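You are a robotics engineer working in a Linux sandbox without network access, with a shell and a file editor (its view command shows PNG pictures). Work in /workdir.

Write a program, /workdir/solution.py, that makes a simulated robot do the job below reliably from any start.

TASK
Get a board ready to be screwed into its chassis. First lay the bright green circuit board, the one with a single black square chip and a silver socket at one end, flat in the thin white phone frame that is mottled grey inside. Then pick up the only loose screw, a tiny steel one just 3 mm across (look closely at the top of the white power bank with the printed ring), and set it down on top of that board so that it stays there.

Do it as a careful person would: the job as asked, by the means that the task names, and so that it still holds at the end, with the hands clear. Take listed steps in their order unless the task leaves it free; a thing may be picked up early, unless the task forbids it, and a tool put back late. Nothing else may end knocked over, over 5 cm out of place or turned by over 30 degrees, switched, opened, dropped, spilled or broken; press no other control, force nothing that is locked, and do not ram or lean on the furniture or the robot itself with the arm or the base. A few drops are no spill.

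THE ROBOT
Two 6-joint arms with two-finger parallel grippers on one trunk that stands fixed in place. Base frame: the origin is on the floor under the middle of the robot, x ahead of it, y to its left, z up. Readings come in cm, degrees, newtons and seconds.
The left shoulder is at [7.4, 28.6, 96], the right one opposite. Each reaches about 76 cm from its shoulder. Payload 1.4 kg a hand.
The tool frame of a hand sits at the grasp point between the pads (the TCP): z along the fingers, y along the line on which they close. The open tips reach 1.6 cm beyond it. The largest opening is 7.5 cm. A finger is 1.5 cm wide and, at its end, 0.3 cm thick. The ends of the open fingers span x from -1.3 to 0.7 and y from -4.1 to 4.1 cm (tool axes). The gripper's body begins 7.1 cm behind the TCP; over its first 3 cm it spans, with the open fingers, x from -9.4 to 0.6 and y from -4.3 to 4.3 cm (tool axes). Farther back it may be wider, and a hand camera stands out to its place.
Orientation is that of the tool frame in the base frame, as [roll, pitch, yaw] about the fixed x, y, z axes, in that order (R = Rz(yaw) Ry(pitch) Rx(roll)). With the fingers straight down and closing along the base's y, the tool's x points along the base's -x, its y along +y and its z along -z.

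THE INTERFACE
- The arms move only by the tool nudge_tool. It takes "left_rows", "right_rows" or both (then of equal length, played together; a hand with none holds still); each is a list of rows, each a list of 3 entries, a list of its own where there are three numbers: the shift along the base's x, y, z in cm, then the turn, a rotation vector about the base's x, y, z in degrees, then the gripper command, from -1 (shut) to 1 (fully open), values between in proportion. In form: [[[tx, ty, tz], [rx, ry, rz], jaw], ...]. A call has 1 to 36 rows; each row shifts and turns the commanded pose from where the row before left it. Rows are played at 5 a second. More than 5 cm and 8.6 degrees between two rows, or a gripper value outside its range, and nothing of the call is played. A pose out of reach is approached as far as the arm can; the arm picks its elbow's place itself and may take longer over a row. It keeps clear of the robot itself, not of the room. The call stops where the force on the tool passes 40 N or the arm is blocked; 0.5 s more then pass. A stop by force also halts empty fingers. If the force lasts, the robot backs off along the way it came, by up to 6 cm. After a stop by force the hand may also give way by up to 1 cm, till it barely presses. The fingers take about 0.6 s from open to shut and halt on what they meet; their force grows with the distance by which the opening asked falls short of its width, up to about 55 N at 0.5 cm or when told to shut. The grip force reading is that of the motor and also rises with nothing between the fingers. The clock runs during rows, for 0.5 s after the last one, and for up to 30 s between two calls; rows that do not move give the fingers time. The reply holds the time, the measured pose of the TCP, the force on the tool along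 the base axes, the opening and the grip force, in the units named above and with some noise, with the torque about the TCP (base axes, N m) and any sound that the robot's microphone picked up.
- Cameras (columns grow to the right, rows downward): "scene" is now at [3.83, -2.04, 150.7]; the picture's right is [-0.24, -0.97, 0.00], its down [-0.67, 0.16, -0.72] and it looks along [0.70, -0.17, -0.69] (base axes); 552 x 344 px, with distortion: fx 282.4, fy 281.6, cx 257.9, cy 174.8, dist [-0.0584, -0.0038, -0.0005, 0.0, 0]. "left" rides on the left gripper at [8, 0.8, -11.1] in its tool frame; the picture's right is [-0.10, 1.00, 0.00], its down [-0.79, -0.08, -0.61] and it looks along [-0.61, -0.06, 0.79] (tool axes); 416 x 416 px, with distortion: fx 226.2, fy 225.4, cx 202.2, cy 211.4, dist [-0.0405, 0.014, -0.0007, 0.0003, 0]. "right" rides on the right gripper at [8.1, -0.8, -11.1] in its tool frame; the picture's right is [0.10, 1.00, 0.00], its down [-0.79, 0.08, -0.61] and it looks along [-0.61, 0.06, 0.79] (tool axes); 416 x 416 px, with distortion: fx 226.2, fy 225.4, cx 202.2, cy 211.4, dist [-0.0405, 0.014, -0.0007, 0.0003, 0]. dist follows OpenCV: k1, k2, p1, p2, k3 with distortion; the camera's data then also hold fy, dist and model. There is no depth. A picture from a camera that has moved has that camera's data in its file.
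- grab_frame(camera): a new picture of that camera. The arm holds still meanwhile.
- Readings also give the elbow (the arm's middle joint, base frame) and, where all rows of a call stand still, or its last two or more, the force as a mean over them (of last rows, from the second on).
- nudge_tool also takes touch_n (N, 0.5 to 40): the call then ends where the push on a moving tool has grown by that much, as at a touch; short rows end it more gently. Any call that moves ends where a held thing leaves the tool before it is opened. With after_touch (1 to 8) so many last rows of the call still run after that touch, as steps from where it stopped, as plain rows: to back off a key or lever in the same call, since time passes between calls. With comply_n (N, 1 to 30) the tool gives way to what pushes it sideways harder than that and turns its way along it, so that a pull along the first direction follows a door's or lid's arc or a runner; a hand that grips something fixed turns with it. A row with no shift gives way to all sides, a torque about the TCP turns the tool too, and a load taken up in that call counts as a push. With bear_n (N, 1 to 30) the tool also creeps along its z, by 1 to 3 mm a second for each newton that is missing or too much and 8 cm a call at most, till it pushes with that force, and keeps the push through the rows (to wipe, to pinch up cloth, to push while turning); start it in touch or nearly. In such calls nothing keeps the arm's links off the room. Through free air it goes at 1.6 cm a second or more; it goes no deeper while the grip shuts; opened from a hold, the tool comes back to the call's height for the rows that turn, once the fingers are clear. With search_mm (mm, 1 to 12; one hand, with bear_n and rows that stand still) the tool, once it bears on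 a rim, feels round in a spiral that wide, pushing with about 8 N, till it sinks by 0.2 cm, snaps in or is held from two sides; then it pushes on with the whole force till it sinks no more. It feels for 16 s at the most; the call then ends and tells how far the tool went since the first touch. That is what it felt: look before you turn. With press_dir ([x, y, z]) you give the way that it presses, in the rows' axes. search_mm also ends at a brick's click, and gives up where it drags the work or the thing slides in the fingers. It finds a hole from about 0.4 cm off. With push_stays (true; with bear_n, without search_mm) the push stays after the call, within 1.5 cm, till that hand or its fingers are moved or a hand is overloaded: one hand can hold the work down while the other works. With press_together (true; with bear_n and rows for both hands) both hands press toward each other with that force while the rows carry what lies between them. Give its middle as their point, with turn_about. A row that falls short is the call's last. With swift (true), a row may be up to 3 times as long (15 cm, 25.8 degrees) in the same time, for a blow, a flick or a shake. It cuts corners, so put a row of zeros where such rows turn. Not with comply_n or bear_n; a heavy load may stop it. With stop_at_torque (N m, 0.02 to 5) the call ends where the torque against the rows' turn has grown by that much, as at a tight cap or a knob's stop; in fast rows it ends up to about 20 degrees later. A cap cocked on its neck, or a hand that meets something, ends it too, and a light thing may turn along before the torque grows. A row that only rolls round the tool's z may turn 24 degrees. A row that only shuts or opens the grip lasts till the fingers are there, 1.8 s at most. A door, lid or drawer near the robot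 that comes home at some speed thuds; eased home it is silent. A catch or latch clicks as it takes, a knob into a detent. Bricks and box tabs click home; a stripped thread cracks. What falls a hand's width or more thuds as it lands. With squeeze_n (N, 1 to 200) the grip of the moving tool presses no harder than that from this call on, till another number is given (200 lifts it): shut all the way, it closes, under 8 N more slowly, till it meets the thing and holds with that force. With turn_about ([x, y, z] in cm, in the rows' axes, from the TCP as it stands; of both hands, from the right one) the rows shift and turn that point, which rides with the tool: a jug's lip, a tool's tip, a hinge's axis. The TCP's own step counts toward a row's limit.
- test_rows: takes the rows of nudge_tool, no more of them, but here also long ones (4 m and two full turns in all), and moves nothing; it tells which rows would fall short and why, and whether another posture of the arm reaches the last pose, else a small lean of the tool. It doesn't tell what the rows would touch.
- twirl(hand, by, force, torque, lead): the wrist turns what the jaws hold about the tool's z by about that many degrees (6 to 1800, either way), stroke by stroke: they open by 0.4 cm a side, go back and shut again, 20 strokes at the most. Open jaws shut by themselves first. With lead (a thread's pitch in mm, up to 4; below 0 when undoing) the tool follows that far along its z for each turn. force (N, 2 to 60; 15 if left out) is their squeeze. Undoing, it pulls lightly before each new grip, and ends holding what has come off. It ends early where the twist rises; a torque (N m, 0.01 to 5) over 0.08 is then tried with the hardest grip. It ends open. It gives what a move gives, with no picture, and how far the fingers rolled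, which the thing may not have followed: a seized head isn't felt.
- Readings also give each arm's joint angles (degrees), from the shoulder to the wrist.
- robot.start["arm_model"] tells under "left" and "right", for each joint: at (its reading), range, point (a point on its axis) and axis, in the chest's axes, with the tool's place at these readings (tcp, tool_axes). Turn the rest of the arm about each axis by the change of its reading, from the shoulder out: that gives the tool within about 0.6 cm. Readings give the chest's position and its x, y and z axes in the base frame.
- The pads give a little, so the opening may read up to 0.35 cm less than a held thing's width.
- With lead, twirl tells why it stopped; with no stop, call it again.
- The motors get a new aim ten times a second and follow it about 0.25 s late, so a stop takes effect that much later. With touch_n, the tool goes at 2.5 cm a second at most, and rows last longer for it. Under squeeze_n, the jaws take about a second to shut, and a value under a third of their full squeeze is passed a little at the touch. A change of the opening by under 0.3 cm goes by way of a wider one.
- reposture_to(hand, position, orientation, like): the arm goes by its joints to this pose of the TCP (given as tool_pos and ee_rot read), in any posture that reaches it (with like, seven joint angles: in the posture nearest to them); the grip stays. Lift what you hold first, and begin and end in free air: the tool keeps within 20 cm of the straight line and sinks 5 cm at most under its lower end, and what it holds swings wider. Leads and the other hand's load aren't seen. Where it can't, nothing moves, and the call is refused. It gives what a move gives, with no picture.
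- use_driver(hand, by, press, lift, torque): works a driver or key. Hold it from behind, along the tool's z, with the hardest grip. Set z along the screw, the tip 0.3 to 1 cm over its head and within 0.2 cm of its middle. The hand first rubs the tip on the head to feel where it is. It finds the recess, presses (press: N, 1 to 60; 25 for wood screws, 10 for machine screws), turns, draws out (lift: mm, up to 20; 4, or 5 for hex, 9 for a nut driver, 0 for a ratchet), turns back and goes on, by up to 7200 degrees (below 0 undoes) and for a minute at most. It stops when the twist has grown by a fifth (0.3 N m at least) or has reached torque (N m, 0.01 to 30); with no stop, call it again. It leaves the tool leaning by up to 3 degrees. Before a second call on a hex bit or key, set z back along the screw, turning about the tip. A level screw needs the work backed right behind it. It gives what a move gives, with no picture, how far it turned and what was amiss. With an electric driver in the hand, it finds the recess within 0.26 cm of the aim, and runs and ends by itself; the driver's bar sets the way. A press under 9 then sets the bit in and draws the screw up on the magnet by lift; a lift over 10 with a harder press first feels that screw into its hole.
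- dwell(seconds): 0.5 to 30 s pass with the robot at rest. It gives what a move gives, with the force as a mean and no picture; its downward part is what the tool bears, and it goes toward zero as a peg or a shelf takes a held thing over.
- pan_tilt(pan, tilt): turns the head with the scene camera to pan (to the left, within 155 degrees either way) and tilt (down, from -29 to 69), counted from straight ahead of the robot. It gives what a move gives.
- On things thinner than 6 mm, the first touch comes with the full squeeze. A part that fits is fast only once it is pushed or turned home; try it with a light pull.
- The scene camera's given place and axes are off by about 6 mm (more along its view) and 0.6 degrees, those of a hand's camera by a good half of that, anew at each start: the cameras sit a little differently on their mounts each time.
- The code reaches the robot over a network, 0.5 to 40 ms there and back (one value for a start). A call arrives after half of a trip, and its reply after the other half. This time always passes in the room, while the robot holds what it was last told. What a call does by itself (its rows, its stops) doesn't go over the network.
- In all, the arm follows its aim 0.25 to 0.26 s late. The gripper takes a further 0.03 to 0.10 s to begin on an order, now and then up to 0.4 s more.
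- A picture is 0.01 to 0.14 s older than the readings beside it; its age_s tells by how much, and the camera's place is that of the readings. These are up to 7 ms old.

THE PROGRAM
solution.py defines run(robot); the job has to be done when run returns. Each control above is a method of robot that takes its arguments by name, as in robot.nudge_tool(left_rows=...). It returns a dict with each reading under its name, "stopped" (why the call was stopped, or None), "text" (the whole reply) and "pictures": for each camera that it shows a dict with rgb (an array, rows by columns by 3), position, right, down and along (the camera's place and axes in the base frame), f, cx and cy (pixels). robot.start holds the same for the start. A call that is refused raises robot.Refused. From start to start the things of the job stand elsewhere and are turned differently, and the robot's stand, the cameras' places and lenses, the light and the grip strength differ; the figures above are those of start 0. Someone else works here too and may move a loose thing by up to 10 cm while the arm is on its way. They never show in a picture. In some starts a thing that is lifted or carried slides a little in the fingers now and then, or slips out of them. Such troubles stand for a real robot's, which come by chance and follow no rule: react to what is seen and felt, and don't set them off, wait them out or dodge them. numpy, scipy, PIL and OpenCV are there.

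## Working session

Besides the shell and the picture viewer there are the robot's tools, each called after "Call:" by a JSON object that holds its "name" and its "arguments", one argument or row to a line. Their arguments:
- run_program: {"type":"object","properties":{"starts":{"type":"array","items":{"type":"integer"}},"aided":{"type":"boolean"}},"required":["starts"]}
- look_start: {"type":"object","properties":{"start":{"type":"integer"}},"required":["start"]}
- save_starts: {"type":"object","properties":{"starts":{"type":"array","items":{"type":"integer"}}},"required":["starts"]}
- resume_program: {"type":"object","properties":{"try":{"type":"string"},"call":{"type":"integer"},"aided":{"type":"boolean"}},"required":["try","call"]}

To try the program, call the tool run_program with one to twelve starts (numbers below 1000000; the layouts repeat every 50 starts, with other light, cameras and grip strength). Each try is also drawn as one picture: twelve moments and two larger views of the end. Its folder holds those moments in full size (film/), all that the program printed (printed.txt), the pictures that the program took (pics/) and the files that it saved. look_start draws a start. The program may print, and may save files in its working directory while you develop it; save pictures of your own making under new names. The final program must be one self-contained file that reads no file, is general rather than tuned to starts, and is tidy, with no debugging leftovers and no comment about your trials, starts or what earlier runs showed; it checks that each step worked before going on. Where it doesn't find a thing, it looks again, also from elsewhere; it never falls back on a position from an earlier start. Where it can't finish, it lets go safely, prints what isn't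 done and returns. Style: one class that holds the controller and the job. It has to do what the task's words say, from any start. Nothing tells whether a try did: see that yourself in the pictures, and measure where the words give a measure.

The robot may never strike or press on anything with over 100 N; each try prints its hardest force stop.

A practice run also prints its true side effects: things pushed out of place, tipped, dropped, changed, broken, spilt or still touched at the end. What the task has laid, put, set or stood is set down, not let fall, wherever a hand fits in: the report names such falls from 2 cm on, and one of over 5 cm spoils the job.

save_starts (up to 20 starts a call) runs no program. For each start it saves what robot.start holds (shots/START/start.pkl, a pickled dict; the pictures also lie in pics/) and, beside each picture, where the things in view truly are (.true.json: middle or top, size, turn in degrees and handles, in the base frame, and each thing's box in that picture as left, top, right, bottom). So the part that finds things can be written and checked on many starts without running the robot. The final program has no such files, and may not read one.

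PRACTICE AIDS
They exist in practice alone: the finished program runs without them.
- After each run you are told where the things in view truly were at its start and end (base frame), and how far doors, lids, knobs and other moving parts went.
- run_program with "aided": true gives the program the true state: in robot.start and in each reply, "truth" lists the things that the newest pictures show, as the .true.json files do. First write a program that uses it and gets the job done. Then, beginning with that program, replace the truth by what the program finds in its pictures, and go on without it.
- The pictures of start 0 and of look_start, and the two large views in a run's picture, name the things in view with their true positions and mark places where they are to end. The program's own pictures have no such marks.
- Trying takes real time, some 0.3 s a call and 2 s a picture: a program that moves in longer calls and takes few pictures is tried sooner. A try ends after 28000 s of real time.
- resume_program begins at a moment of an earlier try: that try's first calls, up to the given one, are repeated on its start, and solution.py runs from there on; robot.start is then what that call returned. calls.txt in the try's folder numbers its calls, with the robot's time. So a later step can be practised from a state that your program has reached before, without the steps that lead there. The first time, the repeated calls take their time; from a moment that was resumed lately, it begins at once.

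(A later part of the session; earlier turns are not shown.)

```bash
cd /workdir && ls && wc -l src/*.py && cat src/f_screw.py
```

```text
__pycache__
build.sh
final_v1.py
pics
runs
shots
solution.py
src
src_old1
src_old2
src_old3
src_old4
src_old5
src_old6
src_old7
src_old8
start0
tools
view
  137 src/a_head.py
  284 src/b_kin.py
  194 src/c_vis.py
  100 src/d_find.py
   77 src/dev.py
  151 src/e_board.py
  307 src/f_screw.py
   42 src/g_job.py
    4 src/z_run.py
 1296 total

    # ------------------------------------------------------------------ seeing the screw

    def chart(self, view, place, length, width):
        """A picture redrawn as seen from straight above, on a level patch around a pose."""
        x, y = np.meshgrid(np.arange(-length / 2, length / 2, CELL), np.arange(-width / 2, width / 2, CELL))
        points = apply(place, np.stack([x, y, 0 * x], -1))
        pixels = self.project(view, points).astype(np.float32)
        rgb = cv2.remap(view.rgb, pixels, None, cv2.INTER_CUBIC).clip(0)
        red, green, blue = np.log(rgb + 20).transpose(2, 0, 1)
        return SimpleNamespace(points=points, rgb=rgb, red=red, green=green, blue=blue,
                               known=self.sample(view.free, pixels) > 0.99)

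    @staticmethod
    def marks(image, known, fine=0.09, coarse=0.4):
        """What stands out from its surroundings at about the screw's size."""
        sharp, soft = (blur(image * known, sigma) / (blur(known, sigma) + 1e-6) for sigma in (fine, coarse))
        return (sharp - soft) * known

    @staticmethod
    def middle_of_peak(points, score):
        near = np.linalg.norm(points - points[np.unravel_index(score.argmax(), score.shape)], axis=-1) < 0.5
        return np.average(points[near], axis=0, weights=(score[near] - 0.4 * score.max()).clip(0))

    def specks_on_bank(self, view):
        """How like the screw each spot is: darker than the case but warmer than its print, or a flaw in the display."""
        bank = self.places[BANK.name]
        chart = self.chart(view, raised(bank, BANK.height + SCREW.height / 2), BANK.length + 1, BANK.width + 1)
        known = chart.known & (distance_outside(BANK, bank, chart.points) < 0)
        for button in apply(bank, BUTTON.feet):
            known &= np.linalg.norm(chart.points - button, axis=-1) > 0.65
        require(known.mean() > 0.1, "the power bank is out of view")
        shade = blur(chart.green * known, 0.1)
        black = known & (blur(chart.green, 0.15) < np.median(shade[known]) - 1.3)
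        dim = chart.green * known < grow(shade, 0.75) - 0.45
        white = ~grow(~known | black | (blur(dim, 0.4) > 0.35), 0.25)
        warm, dark = self.marks(chart.red - chart.blue, white), -self.marks(chart.green, white)
        score = warm - dark * (warm * dark).sum() / (dark * dark).sum()
        score = score / (1.48 * np.median(np.abs(score[white]))) * np.clip(dark / 0.15, 0, 1)
        score = score - 0.6 * around(score, 0.75).clip(0)
        level = np.where(grow(~known, 0.3), 1, chart.rgb.mean(-1) / np.median(chart.rgb[white]))
        flaw = np.abs(blur(level - median_filter(level, (round(0.85 / CELL), 1)), 0.08))
        strip = cv2.erode(black.astype(np.uint8), np.ones((round(1.5 / CELL), round(0.4 / CELL))))
        display = (cv2.dilate(strip, np.ones((round(2.1 / CELL), round(1.6 / CELL)))) > 0) & ~grow(~known, 0.65)
        return chart.points, np.where(display, 70 * flaw, score)

    def specks_on_bench(self, view, centre, radius):
        """How like the screw each spot is: greyer than the plain brown wood all round it."""
        chart = self.chart(view, pose((*centre[:2], BENCH_HEIGHT + SCREW.height / 4)), 2 * radius, 2 * radius)
        clear, rays = ~grow(~chart.known, 0.5), view.camera[:3, 3] - chart.points
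        for thing, share in itertools.product((BANK, FRAME), (0, 0.5, 1)):
            crossings = chart.points + rays * share * thing.height / rays[..., 2:]
            clear &= distance_outside(thing, self.places[thing.name], crossings) > 0.3
        require(clear.mean() > 0.1, "the bench is out of view")
        warm, grey = blur(chart.red - chart.blue, 0.15), blur(chart.blue - 0.8 * chart.red, 0.1)
        foreign = (np.abs(warm / np.median(warm[clear]) - 1) > 0.5) & clear
        plain = clear & (around(foreign, 0.75) == 0) & (blur(foreign, 1.0) < 0.1)
        plain &= np.abs(chart.points - centre)[..., :2].max(-1) < radius - 0.7
        return chart.points, 110 * (grey - around(grey, 0.6)) * plain

    def specks_on_board(self):
        """How like the screw each spot of the board is: greyer than before, above all where the screw was last."""
        images, known = [], True
        for view in (self.bare_view, self.board_view):
            chart = self.chart(view, raised(view.board, BOARD.height), BOARD.length, BOARD.width)
            known &= chart.known & (distance_outside(BOARD, view.board, chart.points) < -0.25)
            images.append(chart.blue - 0.8 * chart.green)
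        before, after = (self.marks(image, known, 0.11, 0.6) for image in images)
        warp = np.eye(2, 3, dtype=np.float32)
        with suppress(cv2.error):
            warp = cv2.findTransformECC(after, before, warp, cv2.MOTION_AFFINE)[1]
        before = cv2.warpAffine(before, warp, before.shape[::-1], flags=cv2.INTER_LINEAR | cv2.WARP_INVERSE_MAP)
        weight = 90 + 45 * np.exp(-np.linalg.norm((chart.points - self.screw)[..., :2], axis=-1) ** 2 / 4)
        return chart.points, weight * (after - 1.3 * grow(before, 0.1).clip(0)) * ~grow(~known, 0.1)

    def orient(self, view, *things):
        """Correct a view by those of these things that it shows well enough."""
        for thing in things:
            with suppress(RuntimeError):
                self.spot(view, thing, radius=0)
        return view

    def search_bank(self, along):
        bank = self.places[BANK.name]
        hand, facing = self.nearer_hand(bank[:3, 3]), wrap(yaw_of(bank) - 90, 180)
        self.inspect(hand, BANK, facing, 18)
        ahead = apply(pose(self.places[BANK.name][:3, 3], (0, 0, facing)), (5, along, BANK.height + 3))
        self.travel(hand, resting_pose(ahead, facing + 2 * along, 34))
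        return BANK, *self.specks_on_bank(self.orient(self.look(hand), BANK))

    def search_board(self, _):
        require(self.board_is_seated(), "the board has left its seat")
        return BOARD, *self.specks_on_board()

    def search_bench(self, point):
        hand = self.nearer_hand(point)
        self.park(other_hand(hand))
        self.travel(hand, self.viewpoint(hand, point))
        return None, *self.specks_on_bench(self.orient(self.look(hand), BANK, FRAME), point, 7.5)

    def find_screw(self):
        """Search outward from where the screw was last, till a speck leaves no doubt; else take the likeliest."""
        def gap(thing, point):
            return distance_outside(thing, self.places[thing.name], point)

        last = self.screw if self.bare_view else self.places[BANK.name][:3, 3]
        searches = [(gap(BANK, last) + abs(along) / 10, self.search_bank, along) for along in (0, -5, 5)]
        if self.bare_view:
            searches.append((gap(FRAME, last), self.search_board, None))
        for step in itertools.product(range(-33, 34, 11), repeat=2):
            point = np.r_[last[:2] + step, BENCH_HEIGHT]
            if min(np.hypot(*step), gap(BANK, point) + 5, gap(FRAME, point) + 5) < 16:
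                searches.append((np.hypot(*step) + 1, self.search_bench, point))
        best, found = 6, None
        for _, search, where in sorted(searches, key=lambda entry: entry[0]):
            with suppress(RuntimeError):
                support, points, score = search(where)
                for miss in self.misses:
                    score = score * np.where(np.linalg.norm((points - miss)[..., :2], axis=-1) < 0.7, 0.8, 1)
                if score.max() > best:
                    best, found = score.max(), (self.middle_of_peak(points, score), support)
            if best > 9:
                break
        require(found, "the screw is nowhere to be seen")
        point, self.support = found
        self.screw = np.r_[point[:2], BENCH_HEIGHT + (self.support.height if self.support else 0)]

    def sight_screw(self, view, touching):
        """Find the screw again close to its last place.

        Fingers that touch the surface tell its true height. The screw's last place holds where their shadow hides
        it, or where it is faint and a second search has led here.
        """
        if self.support:
            points, score = self.specks_on_bank(self.orient(view, BANK))
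        else:
            points, score = self.specks_on_bench(self.orient(view, BANK, FRAME), self.screw, 5)
        distance = np.linalg.norm((points - self.screw)[..., :2], axis=-1)
        score = score * (0.5 + 0.5 * np.exp(-distance ** 2 / 0.8)) * (distance < (1.5 if touching else 3.5))
        require(touching or score.max() > 4 or len(self.misses) > 1, "the screw is no longer where it was")
        if score.max() > (6 if touching else 3):
            self.screw = np.r_[self.middle_of_peak(points, score)[:2], self.screw[2]]
        ray = (view.camera[:3, 3] - self.screw) * [1, 1, 0] / (view.camera[2, 3] - self.screw[2])
        return self.screw + touching * ray * (apply(view.hand, TIP_CORNERS)[:, 2].min() - self.screw[2])

    # ------------------------------------------------------------------ moving the screw

    def crowding(self, hand, target, opening):
        """How far fingers with this opening intrude on the things around their tips on their way down."""
        edges = apply(target, [(x - slope * rise, side * (opening / 2 + 0.45), -rise)
                               for x, slope in ((-0.5, 0.75), (0.7, 0))
                               for side in np.linspace(-1, 1, 7) for rise in np.arange(0, 3.1, 0.5)])
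        way_up = apply(pose(turn=(0, 0, self.bearing(hand, target[:3, 3]))), (0.5, 0, 1))
        edges = np.concatenate([edges + height * way_up for height in (0, 1.4)])
        obstacles = [(thing, self.places[thing.name]) for thing in (BANK, FRAME)
                     if distance_outside(thing, self.places[thing.name], target[:3, 3]) > 0]
        obstacles += [(BUTTON, self.places[BANK.name] @ pose(foot)) for foot in BUTTON.feet]
        obstacles += [(SOCKET, self.places[BOARD.name] @ pose(SOCKET.foot))]
        gap = min(np.maximum(distance_outside(thing, place, edges), edges[:, 2] - place[2, 3] - thing.height).min()
                  for thing, place in obstacles)
        return max(0, 0.4 - gap)

    def stance(self, hand, point, opening, least_lean=8):
        """The easiest way for the fingertips to rest around a point, and its cost."""
        best = SimpleNamespace(cost=np.inf, lean=np.inf)
        if not self.reaches(hand, resting_pose(point, self.bearing(hand, point), STEEPEST_LEAN), 3):
            return best
        for cost, turn, lean in sorted((0.3 * lean + abs(turn) / 10, turn, lean) for turn in range(-90, 91, 15)
                                       for lean in range(least_lean, STEEPEST_LEAN, 2)):
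            yaw = self.bearing(hand, point) + turn
            target = resting_pose(point, yaw, lean)
            cost += 40 * self.crowding(hand, target, opening)
            if cost < best.cost:
                cost += self.strain(hand, target, 3)
                if cost < best.cost:
                    best = SimpleNamespace(cost=cost, yaw=yaw, lean=lean)
        return best

    def relay_spot(self):
        """A free spot on the bench beyond the bank's end, in the bank's axes, that both hands reach with ease."""
        def awkwardness(spot):
            point = apply(self.places[BANK.name], spot)
            gap = min(distance_outside(thing, self.places[thing.name], point) for thing in (BANK, FRAME))
            return max(self.stretch(hand, point) for hand in HANDS) + 10 * max(0, 4 - gap)

        return min(itertools.product(range(-22, 23, 2), range(-6, 7, 2), [0]), key=awkwardness)

    def plan_screw(self):
        """The hand that takes the screw and where it puts it: on the board, or on the bench for the other hand.

        Fingers that lean far tend to flick the screw away, so a hand that would have to lets the other bring it.
        On the white bank the screw doesn't show from every side, so the hand that has found it there takes it.
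        """
        leans = {hand: self.stance(hand, self.screw, SCREW.opening).lean for hand in HANDS}
        if self.support is BANK:
            leans[other_hand(self.nearer_hand(self.places[BANK.name][:3, 3]))] = np.inf
        plans = []
        for hand, (spot, cost) in itertools.product(HANDS, SCREW_SPOTS.items()):
            put = self.stance(hand, apply(self.places[BOARD.name], (*spot, BOARD.height)), SCREW.parting)
            plans.append((cost + put.cost + 12 * (leans[hand] > 20), hand, (*spot, BOARD.height), put.lean))
        cost, hand, spot, lean = min(plans)
        require(cost < np.inf, "the board is out of reach")
        if leans[hand] > max(20, leans[other_hand(hand)] + 8):
            return other_hand(hand), BANK, self.relay_spot(), 0
        return hand, BOARD, spot, lean

    def pick_screw(self, hand, least_lean):
        """Close in by sight till the fingertips rest close on either side of the screw, and grip it.

        If the hand has to try again, it aims less deep after a grip on the head and deeper after any other.
        """
        def sight(touching=False):
            point = self.sight_screw(self.look(hand), touching)
            return resting_pose(apply(pose(point, (0, 0, stance.yaw)), (depth, 0, 0)), stance.yaw, stance.lean)

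        arm = self.arms[hand]
        depth = arm.depth
        self.park(other_hand(hand))
        if self.support:
            self.inspect(hand, self.support)
        stance = self.stance(hand, self.screw, SCREW.opening, least_lean)
        require(stance.cost < np.inf, "the screw is out of reach")
        self.misses.append(self.screw)
        self.set_jaw(hand, SCREW.opening)
        target = self.approach(hand, resting_pose(self.screw, stance.yaw, stance.lean), (3,), sight)
        require(self.crowding(hand, target, SCREW.opening) < 0.85, "the fingers have no room around the screw")
        creep = pose()
        for _ in range(4):
            short = inverse(creep)
            target = creep @ self.land(hand, short @ target, (0.18, 0.2), 1.6, lambda: short @ sight(True))
            landed = self.where(hand)
            self.narrow(hand)
            self.stay_down(hand)
            if self.is_over(hand, target, (0.22, 0.25)):
                arm.depth = min(depth + 0.08, 0.16)
                self.grasp(hand, SCREW)
                if not self.holds_shank(hand):
                    arm.depth = max(depth - 0.08, -0.08)
                self.misses.pop()
                return stance.lean
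            creep = pose((self.where(hand) - landed)[:3, 3] * [1, 1, 0])
            self.set_jaw(hand, SCREW.opening)
            self.lift(hand, POISE_HEIGHT)
        require(False, "the fingers keep creeping away from the screw")

    def holds_shank(self, hand):
        """Whether the fingers hold the screw by its shank, as they can only while it stands on its head."""
        return self.opening(hand) < SCREW.width / 2

    def put_screw(self, hand, thing, spot, least_lean):
        """Carry the screw low over the bench, set the fingertips down on a spot in a thing's axes and let go.

        The fingertips creep outward as they come to bear, so they aim a little short.
        """
        def target():
            ahead = pose(apply(self.places[thing.name], spot), (0, 0, stance.yaw))
            return resting_pose(apply(ahead, (-CREEP, 0, 0)), stance.yaw, stance.lean)

        def sight():
            with suppress(RuntimeError):
                self.spot(self.look(hand), landmark, radius)
            require(self.holds(hand), "the screw has slipped from the fingers")
            return target()

        landmark, radius = (FRAME, 13) if thing is BOARD else (thing, 0)
        stance = self.stance(hand, apply(self.places[thing.name], spot), SCREW.parting, least_lean)
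        require(stance.cost < np.inf, "the place for the screw is out of reach")
        try:
            self.rise(hand)
            self.land(hand, self.approach(hand, target(), (CARRY_HEIGHT - target()[2, 3],), sight), (1.0, 1.0), 1.6)
        except RuntimeError:
            if not self.holds(hand):
                self.screw, self.support = self.where(hand)[:3, 3], landmark
            raise
        self.screw, self.support = self.where(hand)[:3, 3], landmark
        self.release(hand)

    def stand_screw_up(self):
        """Turn a screw that lies on its side onto its head by leaning the hand, one way and the other by turns."""
        self.find_screw()
        hand = self.nearer_hand(self.screw)
        before, after = (STEEPEST_LEAN - 3, 0) if sum(self.poor_grips) % 2 else (0, STEEPEST_LEAN - 1)
        self.pick_screw(hand, before)
        self.put_screw(hand, BANK, self.relay_spot(), after)

    def move_screw(self):
        """Carry the screw on once the grip is good; two poor grips in a row tell that it lies on its side."""
        hand, thing, spot, lean = self.plan_screw()
        if thing is BOARD and hand != self.board_view.name:
            self.inspect(hand, FRAME)
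        self.bare_view = self.bare_view or self.board_view
        lean = self.pick_screw(hand, max(SHANK_LEAN, lean - 32))
        self.poor_grips.append(not self.holds_shank(hand))
        if self.poor_grips[-1] and sum(self.poor_grips) + len(self.troubles) < 10:
            self.release(hand)
            if sum(self.poor_grips[-2:]) == 2:
                self.stand_screw_up()
        else:
            self.put_screw(hand, thing, spot, lean - 4)

    def set_screw(self):
        for _ in range(14):
            self.find_screw()
            if self.support is BOARD:
                return
            self.move_screw()
        require(False, "the screw keeps ending up elsewhere")
```

```bash
cd /workdir && cat src/a_head.py src/b_kin.py src/g_job.py src/z_run.py
```

```text
"""Lay the green board in the phone frame, then set the loose screw down on the board.

Lengths are in cm and angles in degrees. A pose is a 4 x 4 matrix in the base frame, and the
pose of a hand is taken midway between the ends of its fingers. The arms' readings are off by
some degrees, so every close look at a thing that lies flat also tells how the hand truly stands.
"""
import itertools
from contextlib import suppress
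from types import SimpleNamespace

import cv2
import numpy as np
from scipy.ndimage import map_coordinates, median_filter
from scipy.optimize import least_squares
from scipy.spatial.transform import Rotation

HANDS = ("left", "right")
JOINTS = [0, 1, 3, 4, 5, 6]
BENCH_HEIGHT = 76.0
TIP_BEYOND_TCP = 1.6
WIDEST_OPENING = 7.5
TIP_CORNERS = np.array([[0.6, 0, 0], [-0.46, 0, 0]])
POISE_HEIGHT = 1.2
CREEP = 0.6
CARRY_HEIGHT = 79.6
STEEPEST_LEAN = 47
SHANK_LEAN = 14
CELL = 0.05

BOARD = SimpleNamespace(name="board", length=9.0, width=6.0, height=0.16, corner=0.4)
SOCKET = SimpleNamespace(length=1.35, width=1.0, height=0.45, corner=0, foot=(3.8, 0, 0.16))
CHIP = (-2.6, 0, 0.25)
FRAME = SimpleNamespace(name="frame", length=14.9, width=7.3, height=0.6, corner=1.4)
BANK = SimpleNamespace(name="power bank", length=19.0, width=8.0, height=1.8, corner=1.4)
# The bank's outline doesn't tell its ends apart, so its button is given room at both.
BUTTON = SimpleNamespace(length=2.6, width=2.6, height=1.0, corner=1.3, feet=[(-8.1, -2.5, 1.8), (8.1, 2.5, 1.8)])
# The fingers let go of the screw by a hair only: on opening wider they would drag the board along.
SCREW = SimpleNamespace(name="screw", width=0.3, height=0.3, squeeze=8, opening=3.0, parting=0.7)
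# Spots on the board for the screw, each with a cost; the plain field before the socket is best.
SCREW_SPOTS = {(2, 0): 0, (2.1, 1.2): 1, (2.1, -1.2): 1, (0, 0): 2, (-0.3, 1.4): 3, (-0.3, -1.4): 3, (-2.6, 0): 5}

# Outline of a finger as its own hand's camera sees it; y counts from the finger's pad.
FINGER = np.array([
    [-3.41, 0.0, -4.19], [-2.24, 0.0, -2.30], [-1.13, 0.0, -0.80], [-0.46, 0.0, -0.15],
    [0.64, 0.0, -0.16], [0.5, 0.35, 0.0], [0.5, 0.53, -1.02], [0.5, 0.82, -2.64],
    [0.5, 1.64, -4.62], [0.5, 2.36, -6.35]])


def pose(position=(0, 0, 0), turn=(0, 0, 0)):
    """The pose with this position and rotation vector."""
    matrix = np.eye(4)
    matrix[:3, :3] = cv2.Rodrigues(np.radians(np.asarray(turn, float)))[0]
    matrix[:3, 3] = position
    return matrix


def turn_of(matrix):
    return Rotation.from_matrix(matrix[:3, :3]).as_rotvec(degrees=True)


def yaw_of(matrix):
    return np.degrees(np.arctan2(matrix[1, 0], matrix[0, 0]))


def wrap(angle, period=360):
    return (angle + period / 2) % period - period / 2


def inverse(matrix):
    return np.linalg.inv(matrix)


def apply(matrix, points):
    return np.asarray(points, float) @ matrix[:3, :3].T + matrix[:3, 3]


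def about(point, turn):
    """The motion that turns everything about this point."""
    return pose(point, turn) @ pose(-np.asarray(point, float))


def raised(matrix, height):
    return pose((0, 0, height)) @ matrix


def hand_pose(point, yaw=0.0, lean=0.0):
    """Fingers down on the point with the camera facing along yaw; lean swings the wrist back."""
    return pose(point, (0, 0, yaw)) @ pose(turn=(0, 180 - lean, 0))


def resting_pose(point, yaw, lean):
    """Like hand_pose, but resting at the point's height, with the part of the pads that comes lowest around it."""
    hand = hand_pose(point, yaw, lean) @ pose((-0.13 - lean / 130, 0, 0))
    return raised(hand, point[2] - apply(hand, TIP_CORNERS)[:, 2].min())


def distance_outside(thing, place, points):
    """How far points lie outside a thing's outline, seen from above; negative inside it."""
    beyond = np.abs(apply(inverse(place), points)[..., :2]) - [thing.length / 2, thing.width / 2] + thing.corner
    return np.linalg.norm(beyond.clip(0), axis=-1) + beyond.max(-1).clip(max=0) - thing.corner


def blur(image, sigma):
    return cv2.GaussianBlur(image.astype(np.float32), (0, 0), sigma / CELL)


def grow(image, radius):
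    disc = cv2.getStructuringElement(cv2.MORPH_ELLIPSE, (2 * round(radius / CELL) + 1,) * 2)
    return cv2.dilate(image.astype(np.float32), disc).astype(image.dtype)


def around(image, radius):
    """The highest value on a circle round each cell."""
    cells = round(radius / CELL)
    circle = cv2.circle(np.zeros((2 * cells + 3,) * 2, np.uint8), (cells + 1, cells + 1), cells, 1, 2)
    return cv2.dilate(image.astype(np.float32), circle)


def other_hand(hand):
    return HANDS[1 - HANDS.index(hand)]


def require(condition, trouble):
    if not condition:
        raise RuntimeError(trouble)


class Job:
    def __init__(self, robot):
        self.robot = robot
        self.state = robot.start
        self.arms = {hand: self.describe_arm(hand) for hand in HANDS}
        self.places, self.doubted_places = {}, []
        self.board_view = self.bare_view = None
        self.screw, self.support, self.misses = None, None, []
        self.poor_grips, self.troubles = [], []

    # ------------------------------------------------------------------ kinematics

    def describe_arm(self, hand):
        start = self.robot.start
        model = start["arm_model"][hand]
        chest = np.array(start["chest position"])
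        axes = np.array(model["axis"])[JOINTS]
        tool = pose(chest + model["tcp"], turn_of(np.array(model["tool_axes"]).T))
        return SimpleNamespace(
            at=np.array(model["at"])[JOINTS], range=np.array(model["range"])[JOINTS],
            points=np.array(model["point"])[JOINTS] + chest,
            axes=axes / np.linalg.norm(axes, axis=1, keepdims=True),
            tip=tool @ pose((0, 0, TIP_BEYOND_TCP)), aim=self.reading(hand), jaw=1.0,
            mount=inverse(self.reading(hand)) @ self.camera_pose(start["pictures"][hand]),
            mount_shift=np.zeros(3), errors=[], load=None, taken_at=None, touched_at=0.0, depth=0.0)

    def reading(self, hand):
        turn = Rotation.from_euler("xyz", self.state[hand + "_ee_rot"], degrees=True)
        tool = pose(self.state[hand + "_tool_pos"], turn.as_rotvec(degrees=True))
        return tool @ pose((0, 0, TIP_BEYOND_TCP))

    def error_near(self, hand, point):
        """The tilt and the height that the hand's readings lack there, going by the looks taken nearest."""
        samples = [(1e-9, np.zeros(4))] + [(1 / (np.linalg.norm(place - point) ** 4 + 50), error)
                                           for place, error in self.arms[hand].errors]
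        return sum(weight * error for weight, error in samples) / sum(weight for weight, _ in samples)

    def as_true(self, hand, read):
        error = self.error_near(hand, read[:3, 3])
        return raised(about(read[:3, 3], error[:3]) @ read, error[3])

    def as_read(self, hand, true):
        error = self.error_near(hand, true[:3, 3])
        return raised(about(true[:3, 3], -error[:3]) @ true, -error[3])

    def where(self, hand):
        return self.as_true(hand, self.reading(hand))

    def forward(self, hand, angles):
        """The hand's pose at these joint angles, and its Jacobian."""
        arm = self.arms[hand]
        chain, axes, points = np.eye(4), [], []
        for axis, point, change in zip(arm.axes, arm.points, angles - arm.at):
            axes.append(chain[:3, :3] @ axis)
            points.append(apply(chain, point))
            chain = chain @ about(point, axis * change)
        tip = chain @ arm.tip
        return tip, np.vstack([np.cross(axes, tip[:3, 3] - np.array(points)).T, np.array(axes).T])

    def solve(self, hand, target, margin=1.0):
        """Joint angles for a pose that keep a margin from the stops and from a straight elbow."""
        arm = self.arms[hand]
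        low, high = arm.range[:, 0] + margin, arm.range[:, 1] - margin
        low[2] = 18 + 3 * margin
        offset = target[:2, 3] - arm.points[0, :2]
        bearing = np.degrees(np.arctan2(offset[1], offset[0]))
        roll = wrap(np.degrees(np.arctan2(-target[0, 1], target[1, 1])) - bearing)
        angles = np.array([bearing * arm.axes[0, 2], 45, 75, 50, 90, -roll * arm.axes[0, 2]])
        weight = np.array([1, 1, 1, 20, 20, 20.0])
        previous = np.inf
        for step in range(40):
            angles = np.clip(angles, low, high)
            tip, jacobian = self.forward(hand, angles)
            error = weight * np.r_[target[:3, 3] - tip[:3, 3], np.radians(turn_of(target @ inverse(tip)))]
            size = np.linalg.norm(error)
            if size < 0.01:
                return angles
            if step > 5 and size > 0.95 * previous:
                break
            previous, jacobian = size, jacobian * weight[:, None]
            change = np.degrees(np.linalg.solve(jacobian.T @ jacobian + 0.3 * np.eye(6), jacobian.T @ error))
            angles = angles + change * min(1, 30 / np.abs(change).max())
        return None

    def reaches(self, hand, target, margin=4.0):
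        return self.solve(hand, self.as_read(hand, target), margin) is not None

    def bearing(self, hand, point):
        offset = point - self.arms[hand].points[0]
        return np.degrees(np.arctan2(offset[1], offset[0]))

    def stretch(self, hand, point):
        return np.linalg.norm((point - self.arms[hand].points[0])[:2])

    def nearer_hand(self, point):
        return min(HANDS, key=lambda hand: self.stretch(hand, point))

    def swung(self, hand, start, height):
        """The pose after a turn of the shoulder alone that lifts the hand by this height."""
        angles = self.solve(hand, start, 0)
        twist = self.forward(hand, self.joint_angles(hand) if angles is None else angles)[1][:, 1]
        twist = twist * height / twist[2]
        return pose(twist[:3]) @ about(start[:3, 3], np.degrees(twist[3:])) @ start

    def above(self, hand, target, height):
        """A pose this far over the target; close to it, one that keeps the elbow as it will be down there."""
        if height > 3 and self.reaches(hand, raised(target, height)):
            return raised(target, height)
        return self.as_true(hand, self.swung(hand, self.as_read(hand, target), height))

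    # ------------------------------------------------------------------ motion

    def play(self, hand, path, speed=15.0, rest=1, **options):
        """Lead the hand's aim through these poses (as read), at most at this speed in cm/s."""
        arm = self.arms[hand]
        rows = []
        for target in path:
            shift = (target - arm.aim) @ [0, 0, -TIP_BEYOND_TCP, 1]
            turn = turn_of(target @ inverse(arm.aim))
            count = int(np.ceil(max(5 * np.linalg.norm(shift) / speed, np.linalg.norm(turn) / 8, 1e-6)))
            rows += [[(shift[:3] / count).tolist(), (turn / count).tolist(), arm.jaw]] * count
            arm.aim = target
        rows += [[[0, 0, 0], [0, 0, 0], arm.jaw]] * rest
        told = ""
        for first in range(0, len(rows), 36):
            self.state = self.robot.nudge_tool(**{hand + "_rows": rows[first:first + 36]}, **options)
            told += self.state["text"]
            if self.state["stopped"]:
                break
        if "left the tool" in told:
            arm.load = None
        if self.state["stopped"] or "now the measured" in told:
            arm.aim = self.reading(hand)
        elif "out of reach" in told:
            self.reset_aim(hand)
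        require(not self.state["stopped"], f"the {hand} hand stopped: {self.state['stopped']}")

    def reset_aim(self, hand):
        """After a move that fell short, make the hand aim where it is."""
        here = self.reading(hand)
        self.state = self.robot.reposture_to(hand=hand, position=self.state[hand + "_tool_pos"],
                                             orientation=self.state[hand + "_ee_rot"],
                                             like=self.state[hand + "_joint angles"])
        self.arms[hand].aim = here

    def set_jaw(self, hand, opening, **options):
        self.arms[hand].jaw = 2 * opening / WIDEST_OPENING - 1
        self.play(hand, [], rest=3, **options)

    def joint_angles(self, hand):
        return np.array(self.state[hand + "_joint angles"])[JOINTS]

    def travel(self, hand, target):
        """Go to a pose in free air by way of the joints, not under the straight line, nor over it with a load."""
        arm = self.arms[hand]
        goal = self.as_read(hand, target)
        end = self.solve(hand, goal)
        require(end is not None, f"the {hand} hand can't reach its goal")
        begin, height = self.joint_angles(hand), arm.aim[2, 3]
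        count = int(np.abs(end - begin).max() / 5) + 1
        path = []
        for share in np.arange(1, count) / count:
            waypoint = self.forward(hand, begin + share * (end - begin))[0]
            lack = height + share * (goal[2, 3] - height) - waypoint[2, 3]
            path.append(raised(waypoint, lack if arm.load else max(0, lack)))
        self.play(hand, path + [goal], speed=9 if arm.load else 18, rest=3)
        require(np.linalg.norm((goal - self.reading(hand))[:3, 3]) < 3.5, f"the {hand} hand fell short of its goal")

    def approach(self, hand, target, heights, sight):
        """Come down over a target by stages; at each, sight() tells anew where it is, till it stays put."""
        heights = list(heights)
        for _ in range(len(heights) + 5):
            expected = self.as_read(hand, target)
            self.travel(hand, self.above(hand, target, heights[0]))
            target = sight()
            if np.linalg.norm((self.as_read(hand, target) - expected)[:3, 3]) < 0.3 * heights[0]:
                heights.pop(0)
            if not heights:
                return target
        require(False, f"the {hand} hand's target doesn't stay put")

    def is_over(self, hand, target, tolerance):
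        """Whether the hand is within tolerance of a target, along and across its fingers."""
        miss = (self.where(hand) - target)[:2, 3]
        across = target[:2, 1] / np.linalg.norm(target[:2, 1])
        return abs(miss @ [across[1], -across[0]]) < tolerance[0] and abs(miss @ across) < tolerance[1]

    def land(self, hand, target, tolerance, depth, sight=None):
        """Bring the hand down on a surface, again till it rests on the target, which sight() may put right."""
        drift = np.zeros(3)
        for _ in range(6):
            aim = pose(-drift) @ self.as_read(hand, target)
            self.poise(hand, aim, max(min(tolerance) / 2, 0.1))
            self.touch_down(hand, aim[2, 3] - depth)
            target = sight() if sight else target
            if self.is_over(hand, target, tolerance):
                return target
            drift += 0.7 * ((self.reading(hand) - aim)[:3, 3] * [1, 1, 0] - drift)
            self.lift(hand, POISE_HEIGHT)
        require(False, f"the {hand} hand doesn't come down where it should")

    def poise(self, hand, goal, tolerance):
        """Settle a shoulder's turn above the goal; a fading wiggle frees the joints from their friction."""
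        aim = self.swung(hand, goal, POISE_HEIGHT)
        for _ in range(4):
            angles = self.solve(hand, aim, 0)
            require(angles is not None, f"the {hand} hand can't reach down there")
            wiggle = [angles + np.array([0.5, 0, -1.1, 0.7, 0.6, 0.7]) * (-1) ** k * (1 - k / 8) for k in range(8)]
            self.play(hand, [aim] * 3 + [self.forward(hand, each)[0] for each in wiggle] + [aim], speed=6)
            here = self.reading(hand)
            landing = self.swung(hand, here, goal[2, 3] - here[2, 3])
            shift, turn = (goal - landing)[:3, 3], turn_of(goal @ inverse(landing))
            if np.linalg.norm(shift) < tolerance and np.linalg.norm(turn) < 5 * tolerance:
                return
            aim = pose(0.7 * shift) @ about(aim[:3, 3], 0.7 * turn) @ aim

    def touch_down(self, hand, floor):
        """Lower the hand by the shoulder till it reads this height or trails its aim more than friction explains."""
        arm = self.arms[hand]
        step = POISE_HEIGHT
        for _ in range(20):
            self.play(hand, [self.swung(hand, arm.aim, -step)], speed=2.5)
            here = self.reading(hand)
            lever = np.linalg.norm(here[:2, 3] - arm.points[0, :2])
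            arm.touched_at = here[2, 3]
            if here[2, 3] < floor:
                return
            if here[2, 3] - arm.aim[2, 3] > lever * np.radians(1.5):
                self.play(hand, [self.swung(hand, here, -lever * np.radians(0.6))])
                self.stay_down(hand)
                return
            step = np.clip(here[2, 3] - floor, 0.2, 0.35)
        require(False, f"the {hand} hand found no surface under it")

    def stay_down(self, hand):
        """Bring the hand back on the surface if it has come off it since the touch."""
        arm = self.arms[hand]
        for _ in range(4):
            if self.reading(hand)[2, 3] > arm.touched_at + 0.2:
                self.play(hand, [self.swung(hand, arm.aim, -0.25)], speed=2.5)

    def lift(self, hand, height):
        self.play(hand, [self.swung(hand, self.reading(hand), height + 0.7)], speed=4)

    def rise(self, hand, height=CARRY_HEIGHT):
        lack = height - self.where(hand)[2, 3]
        if lack > 0.5:
            self.lift(hand, lack)

    def narrow(self, hand):
        """Bring the fingers to a gap from which they shut gently on a thin thing; from others they pinch it hard."""
        for _ in range(8):
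            self.set_jaw(hand, 1.2)
            self.set_jaw(hand, 0.74)
            if 0.68 < self.opening(hand) < 0.81:
                return

    def grasp(self, hand, thing):
        """Shut the fingers on the thing between them; fingers that rise meanwhile have slid over it."""
        arm, height = self.arms[hand], self.reading(hand)[2, 3]
        with suppress(RuntimeError):
            self.set_jaw(hand, 0, squeeze_n=thing.squeeze)
        arm.load, arm.taken_at = thing, self.where(hand)
        slid_over = thing is SCREW and self.reading(hand)[2, 3] > height + 0.09
        if self.state["stopped"] or slid_over or not self.holds(hand):
            self.release(hand)
            require(False, f"the fingers missed the {thing.name}")

    def opening(self, hand):
        return self.state[hand + "_opening"]

    def holds(self, hand):
        """Whether the load is still there, allowing for how far it sinks into the pads."""
        load = self.arms[hand].load
        if load is None or self.state[hand + "_finger_force"] < 1.5:
            return False
        return max(0.025, 0.93 * load.width - 0.38) < self.opening(hand) < load.width + 0.4

    def release(self, hand):
        arm = self.arms[hand]
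        self.set_jaw(hand, arm.load.parting)
        arm.load = None
        self.lift(hand, 3)

    def park(self, hand):
        require(not self.holds(hand), f"the {hand} hand still holds something")
        if self.arms[hand].jaw < 1:
            self.rise(hand)
            self.set_jaw(hand, WIDEST_OPENING)
        target = hand_pose((27, 40 if hand == "left" else -42, 93))
        if np.linalg.norm((target - self.where(hand))[:3, 3]) > 4:
            self.rise(hand, BENCH_HEIGHT + 7)
            self.travel(hand, target)


    # ------------------------------------------------------------------ the job

    def let_go(self):
        """Put whatever a hand still holds back where it was taken from, and lift the hands off the work."""
        for hand, arm in self.arms.items():
            self.rise(hand)
            if self.holds(hand):
                self.travel(hand, self.above(hand, arm.taken_at, 3))
                self.land(hand, arm.taken_at, (1.5, 1.5), 0.1)
                self.release(hand)
            arm.load = None

    def withdraw(self):
        self.let_go()
        for hand in HANDS:
            self.park(hand)

    def attempt(self, steps, tries):
        """Carry out steps in order, starting afresh whenever a check fails; tells how many are done."""
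        for _ in range(tries):
            done = 0
            try:
                self.let_go()
                for step in steps:
                    step()
                    done += 1
                break
            except (RuntimeError, self.robot.Refused) as trouble:
                print(f"Trouble: {trouble}.")
                self.troubles.append(str(trouble))
                if self.troubles.count(str(trouble)) > 5:
                    break
        return done

    def run(self):
        for hand in HANDS:
            self.calibrate_mount(hand, self.robot.start["pictures"][hand])
        done = self.attempt([self.lay_board, self.set_screw], 20)
        for part in ("the board isn't laid in the frame", "the screw isn't set on the board")[done:]:
            print(f"Not done: {part}.")
        self.attempt([self.withdraw], 3)


def run(robot):
    Job(robot).run()
```

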